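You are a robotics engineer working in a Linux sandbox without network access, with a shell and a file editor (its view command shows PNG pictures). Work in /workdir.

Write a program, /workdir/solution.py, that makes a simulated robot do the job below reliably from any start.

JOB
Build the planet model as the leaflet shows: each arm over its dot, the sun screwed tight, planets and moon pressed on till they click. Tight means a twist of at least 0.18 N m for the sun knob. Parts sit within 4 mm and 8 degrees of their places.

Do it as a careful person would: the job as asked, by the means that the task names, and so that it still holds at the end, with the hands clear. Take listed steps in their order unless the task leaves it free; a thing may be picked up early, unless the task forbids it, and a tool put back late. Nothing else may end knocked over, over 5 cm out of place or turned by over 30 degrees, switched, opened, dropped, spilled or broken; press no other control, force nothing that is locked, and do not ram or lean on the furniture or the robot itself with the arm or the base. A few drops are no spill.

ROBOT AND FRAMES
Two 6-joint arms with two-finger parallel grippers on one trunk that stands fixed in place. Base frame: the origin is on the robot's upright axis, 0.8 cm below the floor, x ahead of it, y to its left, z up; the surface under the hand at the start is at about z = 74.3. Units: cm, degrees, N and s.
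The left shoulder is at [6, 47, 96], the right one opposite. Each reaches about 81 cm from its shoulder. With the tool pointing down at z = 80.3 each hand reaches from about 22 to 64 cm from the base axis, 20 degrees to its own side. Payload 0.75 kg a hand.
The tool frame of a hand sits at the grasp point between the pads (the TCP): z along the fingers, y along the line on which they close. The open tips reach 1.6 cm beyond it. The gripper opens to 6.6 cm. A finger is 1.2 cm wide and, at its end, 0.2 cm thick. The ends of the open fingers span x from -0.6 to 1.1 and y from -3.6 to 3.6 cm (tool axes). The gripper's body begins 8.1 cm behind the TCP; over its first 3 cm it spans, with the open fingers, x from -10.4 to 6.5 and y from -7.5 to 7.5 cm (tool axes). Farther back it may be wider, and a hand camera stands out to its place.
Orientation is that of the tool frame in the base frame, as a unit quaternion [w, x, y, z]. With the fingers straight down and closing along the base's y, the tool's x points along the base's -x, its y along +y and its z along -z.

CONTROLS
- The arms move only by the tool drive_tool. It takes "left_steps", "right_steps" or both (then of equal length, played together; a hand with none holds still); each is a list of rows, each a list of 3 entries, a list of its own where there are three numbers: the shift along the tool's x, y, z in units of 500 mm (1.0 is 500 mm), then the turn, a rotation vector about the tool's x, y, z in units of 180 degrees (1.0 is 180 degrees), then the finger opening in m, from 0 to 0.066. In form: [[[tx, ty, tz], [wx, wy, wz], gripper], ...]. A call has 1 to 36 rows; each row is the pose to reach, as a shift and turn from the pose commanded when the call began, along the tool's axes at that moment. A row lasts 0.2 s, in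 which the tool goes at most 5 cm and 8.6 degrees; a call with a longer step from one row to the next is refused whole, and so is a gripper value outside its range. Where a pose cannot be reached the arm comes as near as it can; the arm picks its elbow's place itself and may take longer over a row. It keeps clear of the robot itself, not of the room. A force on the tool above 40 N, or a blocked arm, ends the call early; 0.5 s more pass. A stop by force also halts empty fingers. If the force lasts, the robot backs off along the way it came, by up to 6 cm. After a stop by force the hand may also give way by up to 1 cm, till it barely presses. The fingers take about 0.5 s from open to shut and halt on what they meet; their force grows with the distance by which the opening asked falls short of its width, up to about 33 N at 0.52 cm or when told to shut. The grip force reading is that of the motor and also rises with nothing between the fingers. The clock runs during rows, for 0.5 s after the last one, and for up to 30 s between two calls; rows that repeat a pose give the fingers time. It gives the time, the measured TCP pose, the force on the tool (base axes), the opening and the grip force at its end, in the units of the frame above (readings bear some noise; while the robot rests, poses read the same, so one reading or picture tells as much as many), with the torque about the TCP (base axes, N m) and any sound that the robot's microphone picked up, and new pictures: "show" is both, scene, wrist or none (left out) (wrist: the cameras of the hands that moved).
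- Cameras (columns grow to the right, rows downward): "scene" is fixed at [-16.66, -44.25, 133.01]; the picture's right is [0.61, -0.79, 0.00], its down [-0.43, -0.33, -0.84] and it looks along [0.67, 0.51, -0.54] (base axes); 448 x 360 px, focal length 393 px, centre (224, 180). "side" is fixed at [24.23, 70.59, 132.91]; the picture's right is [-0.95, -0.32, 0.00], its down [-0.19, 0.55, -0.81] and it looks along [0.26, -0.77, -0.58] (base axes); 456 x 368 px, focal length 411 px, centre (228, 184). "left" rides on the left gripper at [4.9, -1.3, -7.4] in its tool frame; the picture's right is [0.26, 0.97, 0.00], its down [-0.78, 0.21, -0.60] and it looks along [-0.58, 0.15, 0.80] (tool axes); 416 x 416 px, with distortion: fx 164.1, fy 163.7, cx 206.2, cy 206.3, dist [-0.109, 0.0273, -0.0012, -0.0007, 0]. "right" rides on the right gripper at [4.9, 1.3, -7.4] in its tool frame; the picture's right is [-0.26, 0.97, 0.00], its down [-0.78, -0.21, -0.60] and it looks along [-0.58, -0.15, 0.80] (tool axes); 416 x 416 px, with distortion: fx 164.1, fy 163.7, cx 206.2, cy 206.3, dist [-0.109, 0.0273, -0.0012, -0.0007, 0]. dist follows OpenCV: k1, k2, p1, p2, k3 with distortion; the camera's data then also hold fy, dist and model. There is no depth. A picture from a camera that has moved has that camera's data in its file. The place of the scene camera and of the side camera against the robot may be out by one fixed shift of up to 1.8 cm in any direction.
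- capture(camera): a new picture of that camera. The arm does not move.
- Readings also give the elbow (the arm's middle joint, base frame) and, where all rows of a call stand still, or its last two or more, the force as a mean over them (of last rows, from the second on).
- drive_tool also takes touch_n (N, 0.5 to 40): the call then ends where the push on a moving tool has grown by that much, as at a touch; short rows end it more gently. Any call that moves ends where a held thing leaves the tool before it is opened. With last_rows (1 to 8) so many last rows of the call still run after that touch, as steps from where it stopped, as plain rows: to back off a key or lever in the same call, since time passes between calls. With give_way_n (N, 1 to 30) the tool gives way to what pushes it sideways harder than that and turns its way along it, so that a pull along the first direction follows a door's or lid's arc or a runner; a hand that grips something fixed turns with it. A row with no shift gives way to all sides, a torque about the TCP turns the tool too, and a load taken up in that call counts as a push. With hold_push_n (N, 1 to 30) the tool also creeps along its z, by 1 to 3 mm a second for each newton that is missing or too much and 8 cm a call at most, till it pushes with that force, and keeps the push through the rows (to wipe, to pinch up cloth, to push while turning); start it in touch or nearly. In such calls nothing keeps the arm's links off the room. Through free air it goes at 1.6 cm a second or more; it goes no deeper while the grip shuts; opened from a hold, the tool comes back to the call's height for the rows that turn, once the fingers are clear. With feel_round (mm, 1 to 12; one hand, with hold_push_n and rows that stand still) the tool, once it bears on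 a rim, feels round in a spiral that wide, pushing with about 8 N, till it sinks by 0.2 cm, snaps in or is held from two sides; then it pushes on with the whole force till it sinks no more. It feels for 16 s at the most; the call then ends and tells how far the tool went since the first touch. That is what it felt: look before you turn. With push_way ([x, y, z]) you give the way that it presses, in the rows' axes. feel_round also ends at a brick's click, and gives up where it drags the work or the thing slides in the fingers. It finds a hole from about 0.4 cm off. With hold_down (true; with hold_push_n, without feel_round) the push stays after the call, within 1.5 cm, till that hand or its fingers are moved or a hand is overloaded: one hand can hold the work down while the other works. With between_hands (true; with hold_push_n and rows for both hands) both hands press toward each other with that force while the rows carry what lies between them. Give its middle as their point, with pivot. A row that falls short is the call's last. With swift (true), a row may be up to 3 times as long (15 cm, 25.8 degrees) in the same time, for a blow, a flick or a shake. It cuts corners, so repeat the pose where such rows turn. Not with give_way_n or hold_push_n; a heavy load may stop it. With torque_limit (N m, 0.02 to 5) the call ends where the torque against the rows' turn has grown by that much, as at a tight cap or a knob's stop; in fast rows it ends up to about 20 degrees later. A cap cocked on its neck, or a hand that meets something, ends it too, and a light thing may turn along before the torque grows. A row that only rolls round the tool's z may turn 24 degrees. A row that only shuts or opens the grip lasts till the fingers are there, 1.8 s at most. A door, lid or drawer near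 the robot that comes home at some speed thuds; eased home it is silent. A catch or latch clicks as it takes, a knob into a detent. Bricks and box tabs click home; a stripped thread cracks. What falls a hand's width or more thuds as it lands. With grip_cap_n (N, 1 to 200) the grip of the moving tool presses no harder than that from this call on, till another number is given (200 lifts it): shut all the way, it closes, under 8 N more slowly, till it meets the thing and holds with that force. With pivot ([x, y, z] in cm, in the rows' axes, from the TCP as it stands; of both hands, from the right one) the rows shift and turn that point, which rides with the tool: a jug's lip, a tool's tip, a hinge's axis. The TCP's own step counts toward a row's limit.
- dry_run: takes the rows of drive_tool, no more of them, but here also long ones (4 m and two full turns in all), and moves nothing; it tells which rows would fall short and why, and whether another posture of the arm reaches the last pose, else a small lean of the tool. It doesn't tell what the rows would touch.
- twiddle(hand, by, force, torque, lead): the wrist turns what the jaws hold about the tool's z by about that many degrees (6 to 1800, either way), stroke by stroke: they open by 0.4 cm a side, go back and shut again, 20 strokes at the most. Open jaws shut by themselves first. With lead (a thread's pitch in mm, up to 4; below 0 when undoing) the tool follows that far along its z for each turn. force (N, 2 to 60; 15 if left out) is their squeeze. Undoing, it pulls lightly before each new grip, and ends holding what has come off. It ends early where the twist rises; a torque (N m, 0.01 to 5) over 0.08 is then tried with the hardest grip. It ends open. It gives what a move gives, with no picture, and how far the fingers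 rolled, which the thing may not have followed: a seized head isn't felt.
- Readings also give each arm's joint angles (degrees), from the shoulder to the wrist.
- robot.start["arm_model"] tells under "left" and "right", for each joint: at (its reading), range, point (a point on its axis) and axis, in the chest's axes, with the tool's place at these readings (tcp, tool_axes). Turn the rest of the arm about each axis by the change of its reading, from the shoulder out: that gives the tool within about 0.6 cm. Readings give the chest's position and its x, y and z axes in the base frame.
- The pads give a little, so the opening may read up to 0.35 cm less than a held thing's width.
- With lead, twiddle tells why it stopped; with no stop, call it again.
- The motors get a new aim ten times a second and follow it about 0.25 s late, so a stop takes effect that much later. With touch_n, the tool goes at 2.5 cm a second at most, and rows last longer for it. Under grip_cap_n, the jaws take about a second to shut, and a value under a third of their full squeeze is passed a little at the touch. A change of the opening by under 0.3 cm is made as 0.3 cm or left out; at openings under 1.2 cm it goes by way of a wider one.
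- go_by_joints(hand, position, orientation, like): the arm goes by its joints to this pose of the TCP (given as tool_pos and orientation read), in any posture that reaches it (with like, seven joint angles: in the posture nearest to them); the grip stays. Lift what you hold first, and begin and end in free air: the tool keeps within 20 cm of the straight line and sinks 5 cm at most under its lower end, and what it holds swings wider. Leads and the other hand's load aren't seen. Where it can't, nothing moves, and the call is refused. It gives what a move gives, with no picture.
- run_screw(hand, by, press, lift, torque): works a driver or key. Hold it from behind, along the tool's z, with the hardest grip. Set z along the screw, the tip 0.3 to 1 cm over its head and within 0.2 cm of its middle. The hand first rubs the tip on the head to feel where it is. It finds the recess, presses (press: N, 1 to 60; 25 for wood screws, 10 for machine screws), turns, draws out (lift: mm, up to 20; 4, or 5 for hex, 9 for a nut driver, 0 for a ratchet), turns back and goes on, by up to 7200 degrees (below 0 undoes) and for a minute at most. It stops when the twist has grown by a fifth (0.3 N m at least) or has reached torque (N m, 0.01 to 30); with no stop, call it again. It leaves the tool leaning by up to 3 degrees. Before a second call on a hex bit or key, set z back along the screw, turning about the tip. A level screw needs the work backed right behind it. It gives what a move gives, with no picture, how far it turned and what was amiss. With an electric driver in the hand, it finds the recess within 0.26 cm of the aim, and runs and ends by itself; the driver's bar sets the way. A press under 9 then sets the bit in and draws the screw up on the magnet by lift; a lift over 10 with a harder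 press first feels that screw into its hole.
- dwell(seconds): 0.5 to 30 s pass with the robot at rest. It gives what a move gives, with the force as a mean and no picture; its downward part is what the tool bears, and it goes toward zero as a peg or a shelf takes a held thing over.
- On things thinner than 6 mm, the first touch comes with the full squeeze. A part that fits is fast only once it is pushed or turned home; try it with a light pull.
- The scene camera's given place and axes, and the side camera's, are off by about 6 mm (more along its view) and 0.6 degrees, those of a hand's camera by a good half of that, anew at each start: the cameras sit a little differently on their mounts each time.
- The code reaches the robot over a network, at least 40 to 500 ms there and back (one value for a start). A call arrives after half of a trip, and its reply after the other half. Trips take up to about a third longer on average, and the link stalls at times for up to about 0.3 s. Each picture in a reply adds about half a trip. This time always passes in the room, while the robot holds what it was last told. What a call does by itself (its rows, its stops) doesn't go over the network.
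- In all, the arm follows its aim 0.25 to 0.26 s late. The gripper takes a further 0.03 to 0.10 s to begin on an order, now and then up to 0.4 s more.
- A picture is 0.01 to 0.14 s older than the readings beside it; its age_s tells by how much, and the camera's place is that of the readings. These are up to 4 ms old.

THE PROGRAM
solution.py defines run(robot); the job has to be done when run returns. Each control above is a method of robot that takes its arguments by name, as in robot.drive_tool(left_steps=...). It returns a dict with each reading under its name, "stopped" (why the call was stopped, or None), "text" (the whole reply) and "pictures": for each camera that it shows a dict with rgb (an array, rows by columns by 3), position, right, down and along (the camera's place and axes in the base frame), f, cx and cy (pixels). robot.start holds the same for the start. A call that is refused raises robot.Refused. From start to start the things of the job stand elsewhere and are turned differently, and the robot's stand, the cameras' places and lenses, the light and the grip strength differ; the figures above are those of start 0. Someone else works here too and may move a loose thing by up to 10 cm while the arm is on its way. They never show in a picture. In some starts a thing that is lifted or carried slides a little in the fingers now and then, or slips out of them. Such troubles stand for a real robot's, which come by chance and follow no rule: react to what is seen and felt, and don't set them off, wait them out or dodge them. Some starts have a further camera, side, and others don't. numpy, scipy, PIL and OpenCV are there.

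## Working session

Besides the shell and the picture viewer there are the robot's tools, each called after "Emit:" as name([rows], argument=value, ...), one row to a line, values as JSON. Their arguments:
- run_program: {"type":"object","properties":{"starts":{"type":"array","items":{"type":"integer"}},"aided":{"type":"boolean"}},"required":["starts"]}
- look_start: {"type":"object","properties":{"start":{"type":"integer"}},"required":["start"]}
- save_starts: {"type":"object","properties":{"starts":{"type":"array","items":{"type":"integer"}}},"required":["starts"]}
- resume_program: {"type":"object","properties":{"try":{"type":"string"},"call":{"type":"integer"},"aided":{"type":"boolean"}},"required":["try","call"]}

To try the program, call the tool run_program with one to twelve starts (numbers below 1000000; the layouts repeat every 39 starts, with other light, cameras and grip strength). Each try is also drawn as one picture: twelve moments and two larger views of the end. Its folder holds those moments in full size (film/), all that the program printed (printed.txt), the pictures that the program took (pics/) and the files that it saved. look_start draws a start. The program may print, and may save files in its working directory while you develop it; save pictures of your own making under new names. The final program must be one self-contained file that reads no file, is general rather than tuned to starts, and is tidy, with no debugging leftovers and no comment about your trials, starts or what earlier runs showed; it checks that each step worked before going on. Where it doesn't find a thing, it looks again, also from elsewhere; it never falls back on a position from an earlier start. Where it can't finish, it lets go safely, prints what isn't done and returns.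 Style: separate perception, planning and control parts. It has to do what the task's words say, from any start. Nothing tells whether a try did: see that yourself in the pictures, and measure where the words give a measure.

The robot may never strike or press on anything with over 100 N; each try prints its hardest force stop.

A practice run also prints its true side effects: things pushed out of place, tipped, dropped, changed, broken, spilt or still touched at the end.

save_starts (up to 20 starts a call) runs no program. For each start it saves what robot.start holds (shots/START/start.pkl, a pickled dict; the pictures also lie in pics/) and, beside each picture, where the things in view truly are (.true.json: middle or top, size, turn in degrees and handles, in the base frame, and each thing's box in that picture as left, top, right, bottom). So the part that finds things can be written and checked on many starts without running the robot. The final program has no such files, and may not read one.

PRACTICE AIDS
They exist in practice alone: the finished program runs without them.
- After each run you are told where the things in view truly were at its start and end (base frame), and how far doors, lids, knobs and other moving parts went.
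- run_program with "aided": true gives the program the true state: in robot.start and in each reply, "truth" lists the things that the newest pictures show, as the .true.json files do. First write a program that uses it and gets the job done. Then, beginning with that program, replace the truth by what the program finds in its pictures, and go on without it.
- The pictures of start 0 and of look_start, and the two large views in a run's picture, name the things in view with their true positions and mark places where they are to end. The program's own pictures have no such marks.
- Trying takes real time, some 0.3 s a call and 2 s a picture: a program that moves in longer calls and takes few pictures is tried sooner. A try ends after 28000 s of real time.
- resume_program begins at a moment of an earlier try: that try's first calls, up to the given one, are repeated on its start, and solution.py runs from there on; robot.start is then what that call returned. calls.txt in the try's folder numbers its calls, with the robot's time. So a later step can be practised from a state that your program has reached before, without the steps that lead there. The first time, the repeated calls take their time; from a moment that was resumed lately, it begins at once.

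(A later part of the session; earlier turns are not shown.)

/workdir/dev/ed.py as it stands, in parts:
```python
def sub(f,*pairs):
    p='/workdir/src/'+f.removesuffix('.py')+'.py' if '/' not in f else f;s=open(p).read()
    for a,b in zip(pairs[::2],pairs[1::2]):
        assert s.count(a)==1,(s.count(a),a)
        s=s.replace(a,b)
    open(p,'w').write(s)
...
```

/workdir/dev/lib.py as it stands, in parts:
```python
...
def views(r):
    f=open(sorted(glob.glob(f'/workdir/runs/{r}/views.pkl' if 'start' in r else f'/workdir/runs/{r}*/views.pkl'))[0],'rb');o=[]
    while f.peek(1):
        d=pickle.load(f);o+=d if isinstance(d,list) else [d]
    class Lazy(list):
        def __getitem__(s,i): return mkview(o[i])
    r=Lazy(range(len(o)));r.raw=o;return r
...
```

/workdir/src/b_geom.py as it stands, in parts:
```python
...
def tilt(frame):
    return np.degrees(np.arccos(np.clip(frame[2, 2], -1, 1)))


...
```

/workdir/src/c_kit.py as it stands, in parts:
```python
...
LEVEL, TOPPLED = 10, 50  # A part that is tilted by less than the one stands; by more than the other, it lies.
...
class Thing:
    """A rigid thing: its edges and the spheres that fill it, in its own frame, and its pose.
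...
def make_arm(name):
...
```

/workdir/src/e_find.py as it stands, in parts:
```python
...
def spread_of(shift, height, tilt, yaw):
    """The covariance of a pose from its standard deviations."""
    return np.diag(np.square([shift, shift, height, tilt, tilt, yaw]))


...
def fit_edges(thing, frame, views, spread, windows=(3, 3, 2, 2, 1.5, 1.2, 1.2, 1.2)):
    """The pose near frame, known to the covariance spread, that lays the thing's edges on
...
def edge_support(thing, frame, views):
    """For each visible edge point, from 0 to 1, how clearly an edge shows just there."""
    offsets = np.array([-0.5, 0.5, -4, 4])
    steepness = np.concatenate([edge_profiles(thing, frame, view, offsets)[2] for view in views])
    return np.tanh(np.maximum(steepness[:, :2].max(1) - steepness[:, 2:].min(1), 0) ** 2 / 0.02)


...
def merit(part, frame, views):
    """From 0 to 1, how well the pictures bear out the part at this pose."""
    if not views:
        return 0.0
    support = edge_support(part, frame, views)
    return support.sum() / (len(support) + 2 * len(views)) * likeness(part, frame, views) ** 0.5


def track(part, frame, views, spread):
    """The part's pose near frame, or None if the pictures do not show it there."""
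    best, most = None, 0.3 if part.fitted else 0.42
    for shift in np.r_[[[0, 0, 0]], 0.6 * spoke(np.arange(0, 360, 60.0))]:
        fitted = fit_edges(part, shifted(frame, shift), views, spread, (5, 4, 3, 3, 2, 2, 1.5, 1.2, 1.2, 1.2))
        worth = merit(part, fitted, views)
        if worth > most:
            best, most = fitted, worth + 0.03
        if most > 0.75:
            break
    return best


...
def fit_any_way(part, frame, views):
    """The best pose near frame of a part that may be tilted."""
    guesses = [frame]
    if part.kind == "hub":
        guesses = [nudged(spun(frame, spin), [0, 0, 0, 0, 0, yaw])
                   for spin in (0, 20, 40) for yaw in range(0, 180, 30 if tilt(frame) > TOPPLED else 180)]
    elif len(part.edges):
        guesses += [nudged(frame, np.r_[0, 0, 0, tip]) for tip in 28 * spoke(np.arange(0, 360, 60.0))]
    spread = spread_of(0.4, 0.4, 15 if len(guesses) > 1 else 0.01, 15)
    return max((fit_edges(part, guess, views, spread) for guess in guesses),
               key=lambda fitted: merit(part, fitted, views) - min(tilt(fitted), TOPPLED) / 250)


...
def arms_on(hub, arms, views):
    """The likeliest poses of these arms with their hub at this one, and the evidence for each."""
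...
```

```bash
cd /workdir; cat src/f_plan.py
```

```text
# ======================================================================================
# Planning
# ======================================================================================

OPEN, PAD_MIDDLE, JAW_ROOM = 6.6, 0.37, 1.2
# The slants at which a toppled part may be left on its way up, each with the next step from there.
BALL_SLANTS = [(72 * Y, 72 * Y), (115 * Y, 43 * Y)]
HUB_SLANTS = [(30 * X, 30 * X), (-30 * X, -30 * X), (-45 * Y, -45 * Y), (-60 * Y, -60 * Y),
              (90 * X, 60 * X), (-90 * X, -60 * X), (-90 * Y, -45 * Y)]
EXITS = (5, 10, 16, 2)  # The heights by which a hand tries to rise clear, in this order.
DECK = np.concatenate([beads([x, -56, z], [x, 56, z], 3.5) for x, z in ((15.5, 83), (15.5, 79), (10.5, 83))]
                      + [[[6, y, 94, 10] for y in (-47, 47)]])
SWEEP = np.array([1.1, 1.1, 0.8, 0.35, 0.35, 0.22])  # How far a degree of each joint may move the gripper.
GRIPPER_BODY = np.array([[[-2.7, -7.5, -9.8], [2.7, 7.5, -8.1]],
                         [[-3.5, -4.5, -21.0], [3.5, 4.5, -9.8]],
                         [[-11.2, -2.3, -14.0], [-6.0, 2.3, -9.5]],
                         [[-7.0, -2.3, -16.0], [-3.5, 2.3, -10.5]]])
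GRIPPER_SPHERES = np.array([[0, 3.5, 0, 2], [0, -3.5, 0, 2], [0, 4.6, -4, 3], [0, -4.6, -4, 3],
                            [0, 4.5, -9, 4.2], [0, -4.5, -9, 4.2], [5.4, 0, -8.3, 3], [-8.4, 0, -12, 4.4],
                            [0, 0, -13, 6], [0, 0, -19, 6]])


def aim(heading, lean):
    """The tool's rotation with the fingers leaning toward a bearing, the camera on top."""
    return turn(Z * heading) @ turn(Y * (180 - lean)) @ turn(Z * 180)


def squared(part, hold):
    """The part's pose in the tool's frame once the pads have shut on it."""
    rotation = hold[:3, :3]
    if not part.round:
        across = bearing(rotation[1])
        if part.kind == "arm" and abs(wrap(across, 60)) < 15:
            across -= wrap(across, 60)
        rotation = swing(rotation @ spoke(across), Y) @ rotation
    return pose(hold[:3, 3] * [1, 0, 1], rotation)


def next_probe(touches, sight):
    """The offset at which a hole is likeliest to be found, after these touches have missed it.
    Its place is least certain along the camera's line of sight."""
    spots = np.array(list(product(np.linspace(-0.3, 0.3, 21), repeat=2)))
    odds = (1 + (length(spots - 0.6 * np.outer(spots @ sight[:2], sight[:2])) / 0.16) ** 2) ** -2.5
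    for touch in touches:
        odds *= 1 - 0.93 * np.exp(-(length(spots - touch) / 0.1) ** 2)
    return spots[(np.exp(-(cdist(spots, spots) / 0.08) ** 2) @ odds).argmax()]


def box_gaps(points, boxes):
    """The distances of points from boxes (least and greatest corner)."""
    return length(np.maximum(np.maximum(boxes[:, 0] - points[:, None], points[:, None] - boxes[:, 1]), 0))


@lru_cache
def gripper_shape(width):
    """Boxes that hold the gripper, and its outermost corners with the room that each needs."""
    levels = [-8.1, -5.2, -4, -3, -2, -1.2, -0.5, 0.1, 0.6, 1.0, 1.3, 1.6]
    sections = np.array([[finger_corners(z, width, side) for z in levels] for side in (-1, 1)])
    slabs = np.concatenate([sections[:, 1:], sections[:, :-1]], 2).reshape(-1, 8, 3)
    corners = [[*corner, 0.6] for box in GRIPPER_BODY for corner in product(*box.T)]
    corners += [[*corner, 0] for corner in sections.reshape(-1, 3)]
    return np.r_[GRIPPER_BODY, np.stack([slabs.min(1), slabs.max(1)], 1)], np.array(corners)


class Scene:
    """What is known of the table."""

    def __init__(self):
        self.parts, self.dial, self.leaflet = make_parts(), make_dial(), make_leaflet()
        self.mat = np.array([[-100, -100, -MAT_THICKNESS], [100, 100, 0]])
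        self.clutter = np.zeros((0, 4))

    def obstacles(self, without=None):
        things = [thing for thing in self.parts + [self.dial, self.leaflet]
                  if thing.pose is not None and thing is not without]
        pegs = [[*place, 0.25, 0.3] for place in self.mat.mean(0)[:2] + MAT_PEGS]
        return np.concatenate([thing.spheres() for thing in things] + [self.clutter, pegs])

    def headroom(self, points):
        """How far points are from the table, the mat and the dial's plate."""
        beyond = np.c_[length(points[:, :2] - self.dial.pose[:2, 3]) - DIAL_RADIUS, points[:, 2] - DIAL_TOP]
        return np.min([points[:, 2] + MAT_THICKNESS, box_gaps(points, self.mat[None])[:, 0],
                       length(np.maximum(beyond, 0))], 0)

    def move_dial(self, frame):
        """Take note of the dial's new pose; what is fitted goes with it."""
        for part in self.parts:
            if part.fitted:
                part.pose = frame @ inverse(self.dial.pose) @ part.pose
        self.dial.pose = frame

    def arm_of(self, ball):
        return self.parts[list(ARMS).index("earth" if ball.name == "moon" else ball.name)]

    def pin_offset(self, ball):
        """Where a ball's pin is on its arm."""
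        arm = self.arm_of(ball)
        return np.array([ARMS[arm.name][1][ball.name == "moon"], 0, CUP_TOP - hub_height(arm.name)])

    def seat(self, part, like=np.eye(4)):
        """The part's pose in the finished model; one that is round about its z is turned like a given pose."""
        if part.kind == "arm":
            return spun(shifted(self.dial.pose, Z * hub_height(part.name)), ARMS[part.name][0])
        if part.kind == "ball":
            bottom = apply(self.arm_of(part).pose, self.pin_offset(part))
        else:
            bottom = apply(self.dial.pose, Z * (POST_SHOULDER + COLLAR_HEIGHT * part.round))
        return pose(bottom + Z * part.foot, like[:3, :3])


Move = namedtuple("Move", "cost hand grasp source target")


class Planner:
    """Chooses hands, grasps and ways. A grasp is the tool's pose in the part's frame."""

    def __init__(self, scene, hands):
        self.scene, self.hands = scene, hands
        self.random, self.thorough = np.random.default_rng(0), False

    def surroundings(self, hand, without=None, parked=False):
        """Spheres over all that a hand must avoid: the things, the robot's deck, and the
        other arm where it is, or else parked."""
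        base = hand.calibration.base()
        other, = (other for other in self.hands if other is not hand)
        joints = other.home if parked else other.joints
        pivots = apply(base, other.linkage.chain(joints)[0])
        return np.r_[placed(base, DECK), beads(pivots[2], pivots[3], 6.0),
                     placed(other.calibration.tool(joints), GRIPPER_SPHERES), self.scene.obstacles(without)]

    def clearance(self, hand, tool, width, spheres):
        """The gripper's least distance from the spheres; nearness to the table counts less."""
        boxes, corners = gripper_shape(round(width, 1))
        camera = apply(hand.mount, -Z)
        corners = placed(tool, np.r_[corners, [[*camera, 2.5]]])
        room = 6 * (self.scene.headroom(corners[:, :3]) - corners[:, 3]).min()
        if room < 0:
            return room
        local = apply(inverse(tool), spheres[:, :3])
        near = box_gaps(local, np.array([[boxes[:, 0].min(0), boxes[:, 1].max(0)]]))[:, 0] < spheres[:, 3] + 3
        gaps = np.minimum(box_gaps(local[near], boxes).min(1), length(local[near] - camera) - 1.5) - spheres[near, 3]
        return gaps.min(initial=min(room, 3))

    @staticmethod
    def load_clearance(load, spheres, axes=3):
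        """The least gap between two sets of spheres; with two axes, as seen from above."""
        near = spheres[length(spheres[:, :3] - load[0, :3]) < spheres[:, 3] + 20]
        return (cdist(load[:, :axes], near[:, :axes]) - load[:, 3:] - near[:, 3]).min(initial=3)

    @staticmethod
    def strain(hand, joints):
        """The cost of a posture; infinite near a joint's limit, a straight elbow or wrist."""
        if joints is None:
            return np.inf
        low, high = hand.linkage.limits.T
        margins = np.minimum(joints - np.maximum(low, [-110, -90, 20, -125, 6, -180]),
                             np.minimum(high, [110, 90, 160, 125, 180, 180]) - joints)
        return np.inf if margins.min() < 2 else np.square([3, 3, 3, 3, 5, 3] / margins).sum() + (34 / joints[2]) ** 5

    def descent_cost(self, hand, tool, widths, spheres, rise):
        """The cost of going straight down to a pose and up again, with the fingers at these widths."""
        cost, room = 0.0, 3.0
        for height in (0, rise):
            cost += self.strain(hand, hand.calibration.joints(shifted(tool, Z * height)))
            if cost == np.inf:
                return cost
        for height, width in product([0, 0.6, *np.arange(1.5, rise + 1, 1.5)], widths):
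            room = min(room, self.clearance(hand, shifted(tool, Z * height), width, spheres))
            if room < 0.15:
                return np.inf
        return cost + 0.6 / room

    def station_cost(self, hand, part, frame, grasp, spheres, rise):
        """The cost of taking a part from frame, or of leaving it there."""
        widths, blindness = [part.span + JAW_ROOM], 0
        if part.kind == "ball":
            widths, spheres = widths + [part.span], spheres + [0, 0, 0.25, 0]
            blindness = 20 * max(-grasp[2, 0], 0) * (frame[2, 3] > CUP_TOP)  # A low camera misjudges the pin.
        elif part.kind == "arm":
            spheres = np.r_[spheres, part.spheres(frame)[length(part.body[:, :3]) > HUB_FLAT]]
        return self.descent_cost(hand, frame @ grasp, widths, spheres, rise) + blindness

    @staticmethod
    def rise(part, frame):
        """How far a part has to go straight up to be free of the model or of its neighbours."""
        return max(POST_TOP + part.foot + 2 - frame[2, 3], 4) if frame[2, 3] - part.foot > DIAL_TOP + 0.6 else 6

    @staticmethod
    def grasp_with(part, frame, rotation):
        """The grasp of a part at frame by a tool so turned, high enough to clear the ground."""
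        pad = np.array([PAD_MIDDLE, 0, part.depth])
        tip_drop = ((pad - finger_corners(1.6, 0, 1)[::2]) @ rotation[2]).max()
        lift = max(tip_drop + 0.2 - part.rest_height(frame), 0)
        return inverse(frame) @ pose(frame[:3, 3] + Z * lift - rotation @ pad, rotation)

    def rim_grasps(self, part, frame):
        """The grasps from all round a toppled hub or collar; they stop short of a rod."""
        for heading, lean in product(range(0, 360, 30), range(-180, 180, 4 if self.thorough else 8)):
            rotation, short = frame[:3, :3] @ aim(heading, lean), part.kind == "arm" and heading % 180 == 90
            if rotation[2, 2] < -0.5:
                for back in (1.15,) if short else (0, 0.5):
                    yield back + 1.5 * (heading % 60 == 0), pose(rotation=aim(heading, lean)) @ pose(
                        [-PAD_MIDDLE, 0, -part.depth - back])

    def grasps(self, part, frame):
        """The grasps of a part, with their costs. Best is a lean that has the camera above
        the part, and a hub taken by its flats."""
        leans = range(-48, 46, 3) if self.thorough else (-45, -35, -25, -12, 0, 12, 22, 30, 35, 40)
        if tilt(frame) > TOPPLED and not part.round:
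            yield from self.rim_grasps(part, frame)
            return
        if part.round and tilt(frame) > LEVEL:
            headings = bearing(frame[:3, 2]) + np.arange(0, 360, 15 if self.thorough else 30)
        else:
            frame, headings = pose(), (-150, -60, -30, 0, 30, 60, 150, 180) if part.kind == "arm" else (0,)
        for heading, lean in product(headings, leans):
            cost = 3 * np.tanh(((lean - 32) / 25) ** 2) + 1.5 * (part.kind == "arm" and heading % 60 == 0)
            yield cost, self.grasp_with(part, frame, aim(heading, lean))

    def variants(self, part, frame, grasp):
        """The poses that are the same as this one for a part that is round about its z,
        and that have the jaws about level and the fingers pointing down."""
        if part.kind == "arm":
            return [frame]
        frames = [spun(frame, angle) for angle in range(0, 360, 5 if self.thorough else 15)]
        return [frame for frame in frames if abs(frame[2] @ grasp[:, 1]) < 0.2 and frame[2] @ grasp[:, 2] < -0.5]

    def stations(self, hand, part, frames, grasp, spheres):
        costs = [self.station_cost(hand, part, frame, grasp, spheres, self.rise(part, frame)) for frame in frames]
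        return [(cost, frame, hand.calibration.joints(frame @ grasp))
                for cost, frame in zip(costs, frames) if cost < np.inf]

    def holds(self, part, frame):
        """For each hand and grasp that can get at the part there: cost, hand, grasp, stations."""
        result = []
        for hand in self.hands:
            spheres = self.surroundings(hand, part, parked=True)
            for cost, grasp in self.grasps(part, frame):
                frames = [frame] if part.round and tilt(frame) > LEVEL else self.variants(part, frame, grasp)
                stations = self.stations(hand, part, frames, grasp, spheres)
                result += [(cost, hand, grasp, stations)] * bool(stations)
        return result

    @staticmethod
    def present_hold(hand):
        return 0, hand, inverse(hand.hold), [(0, hand.load.pose, hand.joints)]

    def link(self, part, holds, frame):
        """The cheapest move from one of the holds to frame, or None."""
        moves, spheres = [], {hand: self.surroundings(hand, part, parked=True) for hand in self.hands}
        for cost, hand, grasp, stations in holds:
            ends = self.stations(hand, part, self.variants(part, frame, grasp), grasp, spheres[hand])
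            moves += [Move(cost + a + b + np.square((p - q) / 250).sum(), hand, grasp, source, target)
                      for (a, source, p), (b, target, q) in product(stations, ends)]
        return min(moves, key=lambda move: move.cost, default=None)

    def free_places(self, part, slant, count):
        """Poses at which a part, tilted by the rotation slant, can be set down on the mat or the dial."""
        spheres, (low, high), centre = self.scene.obstacles(part), self.scene.mat, self.scene.dial.pose[:3, 3]
        for place in self.random.normal(centre - 5 * X, [11, 16, 0], (count, 3)):
            on_dial = length(place - centre) < DIAL_RADIUS
            level = pose(place, turn(Z * self.random.uniform(0, 360)))
            frame = level @ pose(rotation=turn(slant))
            frame = shifted(frame, Z * (part.rest_height(frame) + on_dial * DIAL_TOP))
            load = np.r_[part.spheres(frame), part.spheres(level)]
            if on_dial:
                borne = length(load[:, :2] - centre[:2]).max() < DIAL_RADIUS - 1.5 and not slant.any()
            else:
                margin = 5 if part.round and tilt(part.pose) > LEVEL else 2
                borne = ((load[:, :2] > low[:2] + margin) & (load[:, :2] < high[:2] - margin)).all()
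            if borne and self.load_clearance(load, spheres[spheres[:, 2] > 2 * on_dial - 1], 2) > 1:
                yield frame

    def tip_up(self, part, slant, place):
        """The move that takes so much slant off a toppled part where it lies, or None."""
        frame = place @ pose(rotation=turn(-slant))
        frame = shifted(frame, Z * (part.rest_height(frame) - part.rest_height(place)))
        return self.link(part, self.holds(part, place), frame)

    def rolling_risk(self, place):
        """The cost of leaving a ball where it could roll off the dial or the mat."""
        margin = np.abs(self.scene.mat[:, :2] - place[:2, 3]).min()
        return 40 / (4 if length(place[:2, 3] - self.scene.dial.pose[:2, 3]) < DIAL_RADIUS else margin) ** 2

    def relays(self, part, holds, slant, onward):
        """A few moves to free places, each with its cost and that of the move onward from there."""
        options = []
        for count, place in enumerate(self.free_places(part, slant, 2500)):
            first = self.link(part, holds, place)
            second = first and onward(place)
            if second:
                options.append((first.cost + second.cost + part.round * self.rolling_risk(place), first))
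            if count * len(options) > (30 if slant.any() else 250) or count > (60 if slant.any() else 400):
                break
        return options

    def ways(self, part):
        """The moves with which a part may go on, each with its cost and whether it ends at the seat.

        A part that is tilted is first stood up, a toppled one by as many turns as it takes.
        One that is still held after a setback may have shifted, and is better gripped anew.
        """
        held = [self.present_hold(hand) for hand in self.hands if hand.load is part]
        seat, holds = self.scene.seat(part), held or self.holds(part, part.pose)
        tilted = tilt(part.pose) > LEVEL
        direct = None if tilted else self.link(part, holds, seat)
        options = [(direct.cost + (100 if held else -6), direct)] if direct else []
        endings = self.holds(part, seat) if holds and not (options and options[0][0] < 1) else []
        if endings:
            options += self.relays(part, holds, 0 * Z, partial(self.link, part, endings))
            if tilted or self.thorough:
                options = options or self.relays(part, holds, 0 * Z, partial(self.link, part, holds))
            for slant, step in (BALL_SLANTS if part.round else HUB_SLANTS) if tilted else ():
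                options = options or self.relays(part, holds, slant, partial(self.tip_up, part, step))
        return [(cost, move, move is direct) for cost, move in options]

    def next_move(self, part):
        """The move that brings a part to its seat, or else on its way there, and which of the two it is."""
        for self.thorough in (False, True):
            options = self.ways(part)
            if options:
                return min(options, key=lambda option: option[0])[1:]
        raise Blocked(f"there is no way to bring the {part} to its seat")

    def way_down(self, hand):
        """A move that puts a hand's load down anywhere."""
        for slant, _ in [(0 * Z, None)] + (BALL_SLANTS if hand.load.round else HUB_SLANTS):
            for place in self.free_places(hand.load, slant, 1000):
                if move := self.link(hand.load, [self.present_hold(hand)], place):
                    return move
        raise Blocked(f"there is no place to put the {hand.load}")

    def sweep(self, knob):
        """The hand, the grasp and the bearings of the best clockwise stroke round the knob."""
        strokes = []
        for hand, lean in product(self.hands, (-55, -45, -32, -15, 0, 30, 50)):
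            spheres, grasp = self.surroundings(hand, knob, parked=True), self.grasp_with(knob, pose(), aim(0, lean))
            angles, worth, roll = [], 0, None
            for angle in range(360, -360, -7):
                frame = pose(knob.pose[:3, 3], turn(Z * angle))
                cost = self.station_cost(hand, knob, frame, grasp, spheres, 0)
                last, roll = roll, hand.calibration.joints(frame @ grasp)[5] if cost < 4 else None
                if last is None or roll is None or abs(roll - last) > 20:
                    angles, worth = [], 0
                if roll is not None:
                    angles, worth = angles + [angle], worth + 2 - cost
                    strokes.append((worth, hand, grasp, angles))
                if worth < 0:
                    angles, worth = [], 0
        if not strokes:
            raise Blocked(f"no hand can turn the {knob}")
        return max(strokes, key=lambda stroke: stroke[0])[1:]

    def touch(self, ball):
        """The best hand and pose to press on the top of a ball with the fingertips."""
        offers, top = [], ball.pose[:3, 3] + ball.radius * Z
        for hand in self.hands:
            spheres = self.surroundings(hand, ball, parked=True)
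            for heading, lean in product(range(0, 360, 15), (-56, -48, -40, -25, 0, 25, 40, 48, 56)):
                rotation, tip = aim(heading, lean), [np.interp(-lean, (-25, 25), FINGER[-1, 1:3]), 0, FINGER[-1, 0]]
                tool = pose(top - rotation @ tip, rotation)
                cost = (self.descent_cost(hand, tool, [0], spheres, 4) + (lean / 25) ** 2 + self.random.uniform(0, 0.3)
                        + self.descent_cost(hand, shifted(tool, 3 * Z), [ball.span + JAW_ROOM], spheres, 0))
                offers.append((cost + length(difference(tool, hand.tool)) / 200, hand, tool))
        cost, hand, tool = min(offers, key=lambda offer: offer[0])
        if cost == np.inf:
            raise Blocked(f"no hand can press on the {ball}")
        return hand, tool

    def viewpoint(self, hand, point, elevations, distances, shun=()):
        """The joints of a free posture from which the hand's camera sees a point, as near as
        may be, and not along the directions to shun; None if there is none."""
        spheres, offers = self.surroundings(hand), []
        screens = spheres[length(spheres[:, :3] - point) > 2.5]
        for heading, elevation, distance, glance in product(range(0, 360, 20), elevations, distances, (-8, 12, 36, 56)):
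            rotation = aim(heading, glance + elevation - 90)
            sight = rotation @ unit(turn(-Y * glance)[:, 2] + 0.1 * hand.sign * Y)
            tool = pose(point - distance * sight - rotation @ hand.mount[:3, 3], rotation)
            joints = hand.calibration.joints(tool)
            cost = self.strain(hand, joints) + distance / 4 + sum(5 * max(sight @ way, 0) ** 2 for way in shun)
            if cost < np.inf and self.scene.headroom(tool[None, :3, 3])[0] > 3:
                offers.append((cost + np.abs(joints - hand.joints).sum() / 200, tool, joints, sight))
        for _, tool, joints, sight in sorted(offers, key=lambda offer: offer[0]):
            if (self.clearance(hand, tool, OPEN, spheres) > 1.5
                    and self.load_clearance(np.array(beads(point - 2 * sight, point - 14 * sight, 0.5)), screens) > 0):
                return joints
        return None

    def peeks(self, hand, tool, point):
        """Two poses near tool from which the camera sees a point past the fingers and their load."""
        spheres, offers = self.surroundings(hand, hand.load), []
        for shift in product(np.arange(-4, 4.1), np.arange(-4, 4.1), [0]):
            near = shifted(tool, shift)
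            eye = apply(near, hand.mount[:3, 3])
            sight = np.array(beads(point + 2 * unit(eye - point), eye, 0.6))
            if (self.strain(hand, hand.calibration.joints(near)) < np.inf
                    and box_gaps(apply(inverse(near), sight[:, :3]), gripper_shape(round(hand.width, 1))[0]).min() > 0.6
                    and self.load_clearance(sight, np.r_[spheres, hand.load.spheres(near @ hand.hold)]) > 0
                    and self.clearance(hand, near, hand.width, spheres) > 0.8):
                offers.append((length(shift), unit(eye - point), near))
        pairs = [(min(length(p - q), 0.35) - 0.03 * (a + b), [first, second])
                 for (a, p, first), (b, q, second) in product(offers, offers)]
        return max(pairs, key=lambda pair: pair[0], default=(0, [tool]))[1]

    def room(self, hand, joints, width, spheres):
        """The least distance of the gripper and its load from all else."""
        tool = hand.calibration.tool(joints)
        gap = min(self.scene.headroom(tool[None, :3, 3])[0] - 2, self.clearance(hand, tool, width, spheres))
        if hand.load is None:
            return gap
        load = hand.load.spheres(tool @ hand.hold)
        return min(gap, self.load_clearance(load, spheres), (self.scene.headroom(load[:, :3]) - load[:, 3]).min())

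    def sprout(self, hand, paths, attempt):
        """One of the paths with a further step: at first straight up, later at random or homeward."""
        upward = attempt < len(EXITS)
        path = paths[0 if upward else self.random.integers(len(paths))]
        if upward or attempt % 2:
            shift = Z * EXITS[attempt] if upward else self.random.normal(3 * Z, 3)
            return path + [hand.calibration.joints(shifted(hand.calibration.tool(path[-1]), shift))]
        step = self.random.normal(hand.home, [15, 8, 8, 10, 15, 0]) - path[-1]
        return path + [path[-1] + step * [self.random.uniform(), 1, 1, 1, 1, 0] * self.random.uniform(0.2, 1)]

    def route(self, hand, goal, opening=None):
        """Two stretches of joint waypoints that take a hand, with what it holds, to goal through
        free air. Between them the fingers have room to change to a new opening."""
        room = partial(self.room, hand, spheres=self.surroundings(hand, hand.load))
        widths = np.linspace(hand.width, opening or hand.width, 3)

        def free(start, end, width, least):
            return all(room(joints, width) >= least
                       for joints in np.linspace(start, end, int(np.abs(end - start) @ SWEEP / 1.5) + 2))

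        def grow(paths, width):
            *path, start, end = self.sprout(hand, paths, attempt)
            if (self.strain(hand, end) < np.inf and abs(end[5] - start[5]) < 90
                    and free(start, end, width, min(margin, room(paths[0][0], width) - 0.1))):
                paths.append(path + [start, end])

        outward, inward, tried = [[hand.joints]], [[goal]], set()
        margin = np.clip(0.8 * min(room(hand.joints, widths[0]), room(goal, widths[2])), 0.1, 1.8)
        for attempt in range(200 * (room(goal, widths[2]) > -0.1)):
            pairs = sorted(set(product(range(len(outward)), range(len(inward)))) - tried,
                           key=lambda pair: np.abs(np.diff(outward[pair[0]] + inward[pair[1]][::-1], axis=0)).sum())
            for pair in pairs[:9]:
                first, last = outward[pair[0]], inward[pair[1]]
                if (all(room(first[-1], width) >= margin for width in widths)
                        and free(last[-1], first[-1], widths[2], margin)):
                    return first[1:], last[::-1]
                tried.add(pair)
            grow(outward, widths[0])
            grow(inward, widths[2])
            margin *= 0.993
        raise Setback(f"no free way for the {hand.side} hand")
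```

```bash
cd /workdir; cat src/g_hand.py; cat dev/x_r.py dev/x_common.py dev/x_u.py; cat dev/cases.py | head -60
```

```text
# ======================================================================================
# Control: one hand
# ======================================================================================

class Hand:
    """Drives one arm in joint space, making up for the sag and the friction of its joints."""

    FRICTION = np.array([0.2, 0.15, 0.2, 0.15, 0.12, 0.25])
    LOAD_FRICTION = np.array([0, 0.07, 0.05, 0, 0, 0])
    LEAST_STEP = np.array([0.035, 0.06, 0.08, 0.12, 0.1, 0.3])
    SAG = np.array([0, -0.16, -0.16, 0, 0, 0])
    COMPLIANCE = np.array([0.28, 0.28, 0.28, 1.0, 1.0, 2.0])

    def __init__(self, robot, side, stand):
        self.robot, self.side = robot, side
        self.sign, self.clicked = 1 if side == "left" else -1, False
        self.linkage = Linkage(robot.start["arm_model"][side], np.round(robot.start["chest position"], 1))
        self.calibration = Calibration(self.linkage, stand)
        self.read(robot.start)
        self.command, self.opening = self.joints, self.width
        self.mount = inverse(self.linkage.forward(self.joints)) @ View(robot.start["pictures"][side]).pose
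        self.slack = np.array([-self.FRICTION, self.FRICTION])
        self.home = self.linkage.solve(pose([34, self.sign * 42, 106], aim(180, 0)))
        self.in_step, self.load, self.hold = False, None, None

    def read(self, reply):
        def reading(name):
            return reply[f"{self.side}_{name}"]

        self.reply, self.width, self.force = reply, reading("width"), np.array(reading("wrist_force"))
        self.clicked |= any(sound in str(reply.get("heard")) for sound in ("snap", "click"))
        if reply.get("heard") or reply.get("stopped"): D('  !!', reply.get("heard"), reply.get("stopped")) #D
        rounded = np.delete(reading("joint angles"), 2) * self.linkage.signs
        pivots, axes, tool = self.linkage.chain(rounded)
        slopes = np.radians(np.cross(axes, tool[:3, 3] - pivots))
        miss = reading("tool_pos") - tool[:3, 3]
        self.joints = rounded + slopes @ np.linalg.solve(slopes.T @ slopes + 0.06 * np.eye(3), miss)

    @property
    def tool(self):
        """The gripper's true pose on the mat."""
        return self.calibration.tool(self.joints)

    @property
    def gripping(self):
        """Whether the fingers stand as wide as the load is."""
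        return self.load is not None and self.width > 1.7 * self.load.radius - 0.25

    def posture(self, tool):
        joints = self.calibration.joints(tool)
        if joints is None:
            raise Setback(f"a place is out of the {self.side} hand's reach")
        return joints

    def order(self, control, **arguments):
        """Make a call that moves this arm; a stop or a refusal is a setback."""
        try:
            self.read(getattr(self.robot, control)(**arguments))
        except self.robot.Refused as refusal:
            raise Setback(f"refused: {refusal}") from None
        short = any(words in self.reply["text"] for words in ("out of reach", "approached as far as"))
        if self.reply["stopped"] or short:
            self.command, self.in_step = self.joints, False
            raise Setback(self.reply["stopped"] or f"the {self.side} arm fell short")

    def jump(self, joints):
        """Go to joints by an absolute order, after which the commanded pose is known."""
        goal = self.linkage.forward(joints)
        self.order("go_by_joints", hand=self.side, position=goal[:3, 3].tolist(),
                   orientation=np.roll(Rotation.from_matrix(goal[:3, :3]).as_quat(), 1).tolist(),
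                   like=np.insert(joints * self.linkage.signs, 2, 0).tolist())
        self.command, self.in_step = joints, True

    def send(self, commands, **options):
        """Play joint commands, one a row."""
        commands = self.eased(commands)
        for first in range(0, len(commands), 36):
            batch = commands[first:first + 36]
            origin = inverse(self.linkage.forward(self.command))
            steps = [origin @ self.linkage.forward(command) for command in batch]
            rows = [[(step[:3, 3] / 50).tolist(), (turn_vector(step[:3, :3]) / 180).tolist(),
                     min(float(self.opening) / 100, 0.066)] for step in steps]
            self.order("drive_tool", **{f"{self.side}_steps": rows}, **options)
            self.command = batch[-1]

    def idle_command(self, joints):
        """The command at which the joints rest here without straining against friction."""
        return joints + self.SAG * self.linkage.weight(joints) + self.slack.mean(0)

    def follow(self, path, pace=4.0, learn=0.25, push=(0, 0, 0), **options):
        """Run through a path of joint values, at most pace cm a row, exerting the force push.

        In free air, learn is the share of the final miss that is put down to friction.
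        """
        points = [self.joints]
        for goal in path:
            start = points[-1]
            marks = [self.linkage.forward(joints) for joints in np.linspace(start, goal, 7)]
            steps = np.array([difference(b, a) for a, b in zip(marks, marks[1:])])
            rows = max(6 * length(steps[:, :3]).max() / pace, 0.82 * length(steps[:, 3:]).max(),
                       np.abs(goal - start).max() / 10)
            points += list(np.linspace(start, goal, int(rows) + 2)[1:])
        points = [joints + self.COMPLIANCE * self.linkage.torques(joints, push) for joints in points]
        rest, commands = self.joints, []
        for joints in points[1:]:
            ways = np.sign(joints - rest) * (np.abs(joints - rest) > self.LEAST_STEP)
            rest = np.where(ways, joints, rest)
            friction = (self.slack[1] - self.slack[0]) / 2 + self.LOAD_FRICTION * np.abs(self.linkage.weight(rest))
            commands.append(self.idle_command(rest) + ways * np.maximum(friction, 0.01))
        self.send(commands, **options)
        self.slack = np.clip(self.slack + learn * np.clip(rest - self.joints, -0.7, 0.7) * [ways < 0, ways > 0], -2, 2)

    def glide(self, tool, pace=1.0, **manner):
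        """Take the gripper to a pose on a straight line."""
        start = self.tool
        step = difference(tool, start)
        shares = np.linspace(0, 1, int(max(length(step[:3]) / pace, length(step[3:]) / 4)) + 2)[1:]
        path = [self.posture(nudged(start, share * step)) for share in shares]
        if np.abs(np.diff([self.joints] + path, axis=0)).max() > 60:
            raise Setback(f"the {self.side} hand cannot go straight there")
        self.follow(path, 1.2 * pace, **manner)

    def settle(self, tool, tolerance=0.07, tries=6):
        """Glide to a pose through free air, and correct what friction leaves over."""
        for _ in range(tries):
            miss = difference(tool, self.tool)
            if length(miss * [1, 1, 0.3, 0.03, 0.03, 0.03]) < tolerance:
                break
            self.glide(tool)

    def dipped(self, joints, depth):
        """The joints after the shoulder alone has lowered the gripper, which it does very straight."""
        return joints + [0, np.degrees(depth / self.linkage.torques(joints, -100 * Z)[1]), 0, 0, 0, 0]

    def dip(self, depth):
        self.follow([self.dipped(self.joints, depth)], learn=0)

    def pressing(self, joints, force):
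        """The command that presses straight down from these joints: the shoulder drives,
        while the other joints are braced and stay stuck."""
        return self.idle_command(self.dipped(joints, 0.6)) + self.COMPLIANCE * self.linkage.torques(joints, -force * Z)

    def bear_down(self, force):
        self.send([self.pressing(self.joints, share * force) for share in (0.25, 0.5, 0.75, 1)])

    def let_up(self):
        """End a push, and tell whether the gripper has stayed down."""
        joints, level = self.joints, self.tool[2, 3]
        for force in (0, 0.7, 1.4, 2.1):
            self.send([self.pressing(joints, force)] * 2)
            D('  let up', force, difference(self.tool, self.calibration.tool(joints))[:3]) #D
            if self.tool[2, 3] < level + 0.18:
                return True
        return False

    def eased(self, commands):
        """The commands, with rows put in where a step would be too long for one row."""
        result = [self.command]
        for command in commands:
            step = difference(self.linkage.forward(command), self.linkage.forward(result[-1]))
            rows = int(max(length(step[:3]) / 4.5, length(step[3:]) / 7.5)) + 1
            result += list(np.linspace(result[-1], command, rows + 1)[1:])
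        return result[1:]

    def move_fingers(self, opening):
        self.opening = opening
        self.send([self.command] * 2)

    def set_opening(self, opening):
        """Let the joints rest, then move the fingers."""
        self.send([self.idle_command(self.joints)])
        self.move_fingers(opening)

    def remount(self, mount):
        self.calibration.reseat(self.mount, mount)
        self.mount = mount

    def picture(self):
        return View(self.robot.capture(camera=self.side)["pictures"][self.side])


def resume(robot,path,name):
    S=LOAD(path);fresh={str(p):p for p in make_parts()}
    for p in S.scene.parts:
        for k,v in fresh[str(p)].__dict__.items():
            if k in('body','edges') or k not in p.__dict__: setattr(p,k,v)
    S.scene.dial.body=make_dial().body
    for h in S.hands: h.read(dict(h.reply,**robot.start))
    for p in S.scene.parts:
        if not p.fast: SAVE(S,p.name+p.kind);S.fit(p)
    return S

def observe(S,h,point,shun=(),el=(0,8,16),ds=(11,14,18,23)):
    o,=[o for o in S.hands if o is not h];o.opening=6.6
    q=S.planner.viewpoint(o,point,el,ds,shun)
    if q is None: print('no viewpoint');return
    o.follow(S.planner.route(o,q));v=S.look(o);print('  obs',v.index,v.located,point-v.position);return v
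def extra(h): return {k:v for k,v in h.reply.items() if not k.startswith(('left','right','chest','text','clock','pictures','truth','stopped'))}
def hover(S,p,m):
    h=m.hand;S.reach(h,shifted(m.target,Z*3.5)@inverse(h.hold))
    for z in (1.5,1.4):
        S.check_hold(h);h.settle(shifted(m.target,Z*z)@inverse(h.hold),.05)
    p.pose=h.tool@h.hold;pt=p.pose[:3,3]-Z*p.foot
    v=observe(S,h,pt)
    if v: observe(S,h,pt,[unit(pt-v.position)])
    return m
def topple(S,p,k,rng):
    pl=S.planner;pl.grasps=pl.rim_grasps;holds=pl.holds(p,p.pose);del pl.grasps
    holds=[h for h in holds if abs(h[2][2,0])>.5]
    for n in range(60):
        slant=rng.choice([-1,1])*90*X if k%2==0 else rng.uniform(100,125)*spoke(rng.choice([0,180])+rng.uniform(-70,70))
        for place in pl.free_places(p,slant,200):
            if k%2: place=shifted(place,Z*max(4,2-(p.spheres(place)[:,2]).min()))
            m=pl.link(p,holds,place)
            if m: break
        else: continue
        break
    else: print('no topple');return False
    S.pick(p,m)
    if k%2: S.reach(m.hand,m.target@inverse(m.hand.hold));S.release(m.hand,3)
    else: S.set_down(p,m)
    return True
def run(robot):
    S=Builder(robot);S.survey();rng=np.random.default_rng();o=rng.integers(2)
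    for k,p in enumerate(S.scene.parts[:6]):
        try:
            if not topple(S,p,int(rng.uniform()<.3),rng): continue
            p.lose();pt=p.last_place*[1,1,0]+Z*DIAL_TOP
            V=S.views_of(pt,[72]*4,16);t=TR(p)
            print('CASE',p,(k+o)%2,[v.index for v in V],pt,t);SAVE(S,p.name+'down')
        except Setback as e: print('Setback',e);S.recover()
from lib import *
import re
CASES=[]
for f in sorted(glob.glob('/workdir/runs/04[234]*/printed.txt')):
    for l in open(f):
        if l.startswith('CASE'):
            t=eval(l[l.index('('):]);r=f.split('/')[3]
            if t[0][2]>50: CASES.append((r,l.split()[1],eval(re.search(r'\[.*?\]',l).group()),np.array(re.findall(r'\[(.*?)\]',l)[1].split(),float),t,l.split()[1]+'down'))
CASES.append(('041_start34','venus',[77,78,79,80],np.array([-1.4,17,1.6]),([50.6, 18.7, 75.1], -97.0, 152,0),'venusarm0'))
```

```bash
cd /workdir; cp -r src bak/src_g; cat dev/lib.py; cat dev/ed.py; cat dev/x_common.py | head -5; cat dev/rec.py; ls /tmp/*.py | head -50
```

```text
import sys,glob,pickle,time
sys.path.insert(0,'/workdir')
from tools import *
for f in sorted(glob.glob('/workdir/src/*.py')): exec(compile(open(f).read(),f,'exec'))
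np.set_printoptions(precision=2, suppress=True, linewidth=170)
def getlog(r):
    return pickle.load(open(sorted(glob.glob(f'/workdir/runs/{r}*/log.pkl'))[0] if 'start' not in r else f'/workdir/runs/{r}/log.pkl','rb'))
class Fake:
    class Refused(Exception): pass
    def __init__(s,log): s.start=log[0][2]
def frames(log,side,stand=None):
    h=Hand(Fake(log),side,pose([-50,0,-74.3]) if stand is None else stand);out=[]
    for n,k,r in log[1:]:
        if isinstance(r,str): continue
        if f'{side}_tool_pos' in r: h.read(r)
        if side in (r.get('pictures') or {}): out.append((h.joints.copy(),h.width,View(r['pictures'][side])))
    return h,out
def mkview(d):
    v=View.__new__(View);v.__dict__.update(d);v.rgb=v.rgb.astype(np.float32);m=v.rgb[mat_mask(v.rgb)];v.tones=tone(v.rgb*(MAT_COLOUR/np.median(m,0) if len(m)>500 else 1));return v
def sv(n):
    o=pickle.load(open(f'/workdir/tmp/sv{n}.pkl','rb'))
    return [mkview(d) for d in o['left']+o['right']],o
def crop(v,point,half,size=300,draw=(),up=True):
    """virtual pinhole looking at point; half = cm half-width"""
    a=unit(point-v.position);r=unit(np.cross(a,Z)) if abs(a[2])<.98 else unit(np.cross(a,X));d=np.cross(a,r)
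    g=np.linspace(-half,half,size);P=point+g[None,:,None]*r+g[:,None,None]*d
    im=cv2.remap(v.rgb,v.project(P).astype(np.float32),None,cv2.INTER_CUBIC).clip(0,255).astype(np.uint8)
    for k,Q in enumerate(draw):
        w=Q-v.position;w=w*length(point-v.position)/(w@a)[:,None]
        for x,y in np.c_[w@r,w@d]/half*(size-1)/2+(size-1)/2:
            if abs(x)<1e4 and abs(y)<1e4: cv2.circle(im,(int(round(x)),int(round(y))),1 if size>330 else 0,[(255,0,255),(0,255,255),(255,0,0)][k%3],-1)
    return im
def outl(p,f,v): return apply(f,p.outline(apply(inverse(f),v.position),f[2,:3])[0])
def true_pose(t,M):
    p=[p for p in make_parts() if str(p)==t['name']][0]
    c=np.array([*t['centre'][:2],t['foot_top_z'][0]+p.foot])
    if p.kind=='arm': c-=(t['size'][0]/2-1.3)*spoke(t['yaw'])
    return M@pose(c,turn(Z*t['yaw']))
def true_world(n):
    T=truth(n);st=load(n);d=T['star dial']
    class R: start=st
    M=pose([-50,0,-d['foot_top_z'][0]]);H=[Hand(R,s,M) for s in('left','right')]
    for h in H: h.joints=h.home
    sc=Scene();sc.dial.pose=M@pose([*d['centre'][:2],d['foot_top_z'][0]],turn(Z*d['yaw']));sc.mat[1,2]=-.8
    for p in sc.parts:
        if str(p) in T: p.pose=true_pose(T[str(p)],M)
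    return sc,H,Planner(sc,H)
def views(r):
    f=open(sorted(glob.glob(f'/workdir/runs/{r}/views.pkl' if 'start' in r else f'/workdir/runs/{r}*/views.pkl'))[0],'rb');o=[]
    while f.peek(1):
        d=pickle.load(f);o+=d if isinstance(d,list) else [d]
    class Lazy(list):
        def __getitem__(s,i): return mkview(o[i])
    r=Lazy(range(len(o)));r.raw=o;return r
def label(im,t): cv2.putText(im,str(t),(3,13),0,0.45,(255,255,255),1);return im
def moves(r,S=None):
    L=getlog(r.replace('_','_start'));H={h.side:h for h in S.hands} if S else {s:Hand(Fake(L),s,pose()) for s in('left','right')};C={s:h.linkage.forward(h.command) for s,h in H.items()};out=[]
    for i,(n,k,rep) in enumerate(L):
        if isinstance(rep,str): continue
        if n=='go_by_joints':
            C[k['hand']]=pose(k['position'],Rotation.from_quat(np.roll(k['orientation'],-1)).as_matrix());H[k['hand']].read(rep)
        if n=='drive_tool':
            s='left' if 'left_steps' in k else 'right';h=H[s];j0=h.joints;h.read(rep)
            P=[C[s]]+[C[s]@pose(np.array(a)*50,turn(np.array(b)*180)) for a,b,g in k[s+'_steps']];C[s]=P[-1]
            out.append(dict(i=i,side=s,P=P,cmd=np.array([np.full(6,np.nan) if (q:=h.linkage.solve(p)) is None else q for p in P]),j0=j0,j=h.joints,w=h.linkage.weight(h.joints),F=h.force,T=np.array(rep[s+'_torque']),open=k[s+'_steps'][-1][2],h=h,rep=rep,k=k))
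    return out
REC=None;D=print
def TR(p): return None
class _U(pickle.Unpickler):
    def persistent_load(s,k): return globals()[k]
def ck(r,name): return _U(open(f"/workdir/runs/{r.replace('_','_start')}/ck_{name}.pkl",'rb')).load()
def why(S,p,frame):
    pl=S.planner
    for h in S.hands:
        sp=np.r_[pl.surroundings(h,p,parked=True),p.spheres(frame)[length(p.body[:,:3])>1.3]]
        for c,g in pl.grasps(p,frame):
            t=frame@g;q=h.calibration.joints(t);q2=h.calibration.joints(shifted(t,Z*pl.rise(p,frame)))
            if q is None: continue
            boxes,_=gripper_shape(round(p.span+1.2,1));gap=box_gaps(apply(inverse(t),sp[:,:3]),boxes).min(1)-sp[:,3]
            print(h.side,'lean %.0f yb %.0f'%(np.degrees(np.arcsin(g[2,0])),bearing(g[:,1])),np.round(q),'%.1f %.1f'%(pl.strain(h,q),pl.strain(h,q2)),'gap %.2f'%gap.min(),sp[gap.argmin()],'%.1f'%pl.station_cost(h,p,frame,g,pl.surroundings(h,p,parked=True),pl.rise(p,frame)))
def plan_map(S,name='a'):
    im=np.full((700,1000,3),255,np.uint8);c=S.scene.dial.pose[:3,3];f=lambda p:(int(500-(p[1]-c[1])*10),int(400-(p[0]-c[0])*10))
    cv2.rectangle(im,f(S.scene.mat[0]),f(S.scene.mat[1]),(0,150,0))
    for s in S.scene.obstacles(): cv2.circle(im,f(s),int(s[3]*10),(255,0,0) if s[3]==.25 and s[2]==.25 else (0,0,0))
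    return im
def sub(f,*pairs):
    p='/workdir/src/'+f.removesuffix('.py')+'.py' if '/' not in f else f;s=open(p).read()
    for a,b in zip(pairs[::2],pairs[1::2]):
        assert s.count(a)==1,(s.count(a),a)
        s=s.replace(a,b)
    open(p,'w').write(s)
def cut(f,a,b,new):
    p='/workdir/src/'+f.removesuffix('.py')+'.py' if '/' not in f else f;s=open(p).read();assert s.count(a)==1,(s.count(a),a)
    i=s.index(a);j=len(s) if b is None else s.index(b,i+1);open(p,'w').write(s[:i]+new+s[j:])

def observe(S,h,point,shun=(),el=(0,8,16),ds=(11,14,18,23)):
    o,=[o for o in S.hands if o is not h];o.opening=6.6
    q=S.planner.viewpoint(o,point,el,ds,shun)
    if q is None: print('no viewpoint');return

# ---- development recorder ----
import pickle as _pk, time as _time, traceback as _tb, sys as _sys
np.set_printoptions(precision=2, suppress=True, linewidth=170)
_VIEWS=[];D=print
class _Rec:
    def __init__(s, robot): s._r = robot; s.start = robot.start; s.Refused = robot.Refused; s.log = [('start', {}, robot.start)]; s.truth={}
    def __getattr__(s, name):
        if name.startswith('__'): raise AttributeError(name)
        def f(**k):
            try: r = getattr(s._r, name)(**k)
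            except s.Refused as e: s.log.append((name, k, str(e))); raise
            if r.get('truth') and name=='capture':
                T=r['truth'];T=T.get('things',T) if isinstance(T,dict) else T
                for t in T: s.truth[t['name']]=t
            s.log.append((name, k, {a:b for a,b in r.items() if a not in('pictures','truth')})); return r
        return f
_look=Surveyor.look
def _look2(s,hand):
    v=_look(s,hand);v.index=len(_VIEWS)
    _VIEWS.append(0);_f=open('views.pkl','ab');_pk.dump(dict({k:x for k,x in v.__dict__.items() if k!='tones'},rgb=v.rgb.astype(np.uint8),side=hand.side,mount=hand.mount,width=hand.width,hold=hand.hold,load=str(hand.load),call=len(REC.log)-1,
        poses={str(t):t.pose for t in s.scene.parts+[s.scene.dial,s.scene.leaflet]},truth=dict(REC.truth),by=_sys._getframe(1).f_code.co_name,base=hand.calibration.base()),_f);_f.close()
    return v
Surveyor.look=_look2
def TR(p):
    t=REC.truth.get(str(p));return t and (t['centre'],t['yaw'],t['tilt'],t['foot_top_z'])
class _P(_pk.Pickler):
    def persistent_id(s,o):
        if o is REC: return 'REC'
        if isinstance(o,type) and globals().get(o.__name__) is o and o.__module__==__name__: return o.__name__
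class _U(_pk.Unpickler):
    def persistent_load(s,k): return globals()[k]
def SAVE(o,name):
    with open(f'ck_{name}.pkl','wb') as f: _P(f).dump(o)
    print('checkpoint',name,'call',sum(not isinstance(r,str) for _,_,r in REC.log)-1)
def LOAD(path): return _U(open(path,'rb')).load()
_run = run
def run(robot):
    global REC
    REC = _Rec(robot); t = _time.time()
    try: _run(REC)
    except Exception: _tb.print_exc(file=_sys.stdout); print('CRASH')
    finally:
        _pk.dump(REC.log, open('log.pkl', 'wb')); print('real', round(_time.time() - t), 'cpu', round(_time.process_time()), 'views', len(_VIEWS)); print(' ' * 2600)
/tmp/a.py
/tmp/b.py
/tmp/e.py
/tmp/e1.py
/tmp/e10.py
/tmp/e2.py
/tmp/e3.py
/tmp/e4.py
/tmp/e5.py
/tmp/e6.py
/tmp/e7.py
/tmp/e8.py
/tmp/e9.py
/tmp/q.py
/tmp/x.py
```

```bash
cd /workdir; cat /tmp/a.py; echo ------; cat /tmp/b.py; cat dev/r.sh
```

```text
from cases import *
ims=[]
for k,(r,n,I,pt,t,c) in enumerate(CASES):
    if k%2!=int(sys.argv[1]): continue
    S=ck(r.replace('start',''),c);VV=views(r);V=[VV[i] for i in I if VV[i].located];sc=S.scene
    sc.parts=[p for p in sc.parts if p.pose is not None and str(p)!=n+' arm']+[make_arm(n)];p=sc.parts[-1];t0=time.time()
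    F=find_parts(sc,Mosaic(V,pt[:2]-17,pt[:2]+17),True);f=F.get(p)
    if f is None: print(k,n,t[1:3],'none',len(V));continue
    g=track(p,fit_any_way(p,f,V),V,spread_of(.3,.3,.01,.01))
    print(k,n,t[1:3],'%.0f %.0f'%(bearing(f[:,0]),tilt(f)),f[:3,3],'merit %.2f'%merit(p,f,V),g is not None and '%.0f'%tilt(g),'%.0fs'%(time.time()-t0))
------
from lib import *
R=[]
for r in sorted(glob.glob('/workdir/runs/041*')):
    VV=views(r.split('/')[-1]);k=0;o=''
    for i,d in enumerate(VV.raw):
        if d['by']!='thread': continue
        sc=Scene();sc.dial.pose=d['poses']['star dial'];v=VV[i];s=''
        for j in (k,k+1):
            if j>6: continue
            p=sc.parts[j];p.fitted=True;f=track(p,sc.seat(p),[v],spread_of(.1,.1,1,2))
            if f is None: s+=' none';continue
            s+=' %.2f'%merit(p,f,[v])
            if j<6:
                p.kind='rod';e=edge_support(p,f,[v]);s+='/%.2f(%d)'%(e.mean() if len(e) else -1,len(e))
            else: s+='/%.2f'%length(f[:2,3]-sc.seat(p)[:2,3])
        o+=s+' |';k+=1
    print(o)
cd /workdir/dev; PYTHONPATH=.:$PYTHONPATH OMP_NUM_THREADS=1 OPENBLAS_NUM_THREADS=1 python "$@"
```

```bash
cd /workdir; cat > /tmp/e.py <<'E'
from ed import *
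sub('e_find','''def track(part, frame, views, spread):''','''def rods_show(arm, frame, views):
    """Whether the pictures show an arm's rods at this pose; its hub alone is like any other."""
    support = edge_support(Thing(arm.name, "rods", arm.edges, []), frame, views)
    return support.sum() >= 0.55 * len(support)


def track(part, frame, views, spread):''',
'''        if worth > most:
''','''        if worth > most and (part.kind != "arm" or rods_show(part, fitted, views)):
''',
'''    spread = spread_of(0.4, 0.4, 15 if len(guesses) > 1 else 0.01, 15)
    return max((fit_edges(part, guess, views, spread) for guess in guesses),
               key=lambda fitted: merit(part, fitted, views) - min(tilt(fitted), TOPPLED) / 250)
''','''    if part.kind == "arm":
        guesses += [turned for _, turned, _ in arms_on(frame, [part], views)]
    spread, bias = spread_of(0.4, 0.4, 15 if len(guesses) > 1 else 0.01, 15), 0.001 if part.kind == "arm" else 0.004
    return max((fit_edges(part, guess, views, spread) for guess in guesses),
               key=lambda fitted: merit(part, fitted, views) - bias * min(tilt(fitted), TOPPLED))
''')
E
sh dev/r.sh /tmp/e.py
cat > /tmp/b.py <<'E'
from lib import *
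R=[]
for r in sorted(glob.glob('/workdir/runs/041*'))+sorted(glob.glob('/workdir/runs/04[23]*')):
    VV=views(r.split('/')[-1]);acc=[];o=''
    for i,d in enumerate(VV.raw):
        if d['by']!='pick': acc=[];continue
        j=i
        while j<len(VV.raw) and VV.raw[j]['by']=='pick': j+=1
        if j>=len(VV.raw): continue
        n=VV.raw[j]['load']
        if not n.endswith('arm'): continue
        acc.append(VV[i]);p=make_arm(n.split()[0]);f=VV.raw[i+1]['poses'][n]
        if f is None: continue
        e=edge_support(Thing('a','rods',p.edges,[]),f,acc);R.append((e.mean() if len(e) else 1,len(e),r[-11:],i,n))
R.sort();print(len(R));[print(x) for x in R[:12]];print(np.percentile([x[0] for x in R],[5,25,50]))
E
sh dev/r.sh /tmp/b.py
```

```text
357
(np.float32(0.5030035), 58, '041_start34', 85, 'venus arm')
(np.float32(0.51808774), 174, '041_start34', 87, 'venus arm')
(np.float32(0.5218046), 116, '041_start34', 86, 'venus arm')
(np.float32(0.65091753), 40, '041_start34', 110, 'mercury arm')
(np.float32(0.6594602), 40, '041_start32', 69, 'mercury arm')
(np.float32(0.66555357), 40, '041_start34', 100, 'mercury arm')
(np.float32(0.666828), 80, '041_start38', 63, 'mercury arm')
(np.float32(0.66824526), 120, '041_start38', 64, 'mercury arm')
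(np.float32(0.67354953), 40, '041_start34', 160, 'mercury arm')
(np.float32(0.67556405), 80, '041_start67', 70, 'mercury arm')
(np.float32(0.6850284), 40, '041_start67', 69, 'mercury arm')
(np.float32(0.6859815), 80, '041_start67', 77, 'mercury arm')
[0.69 0.81 0.92]
```

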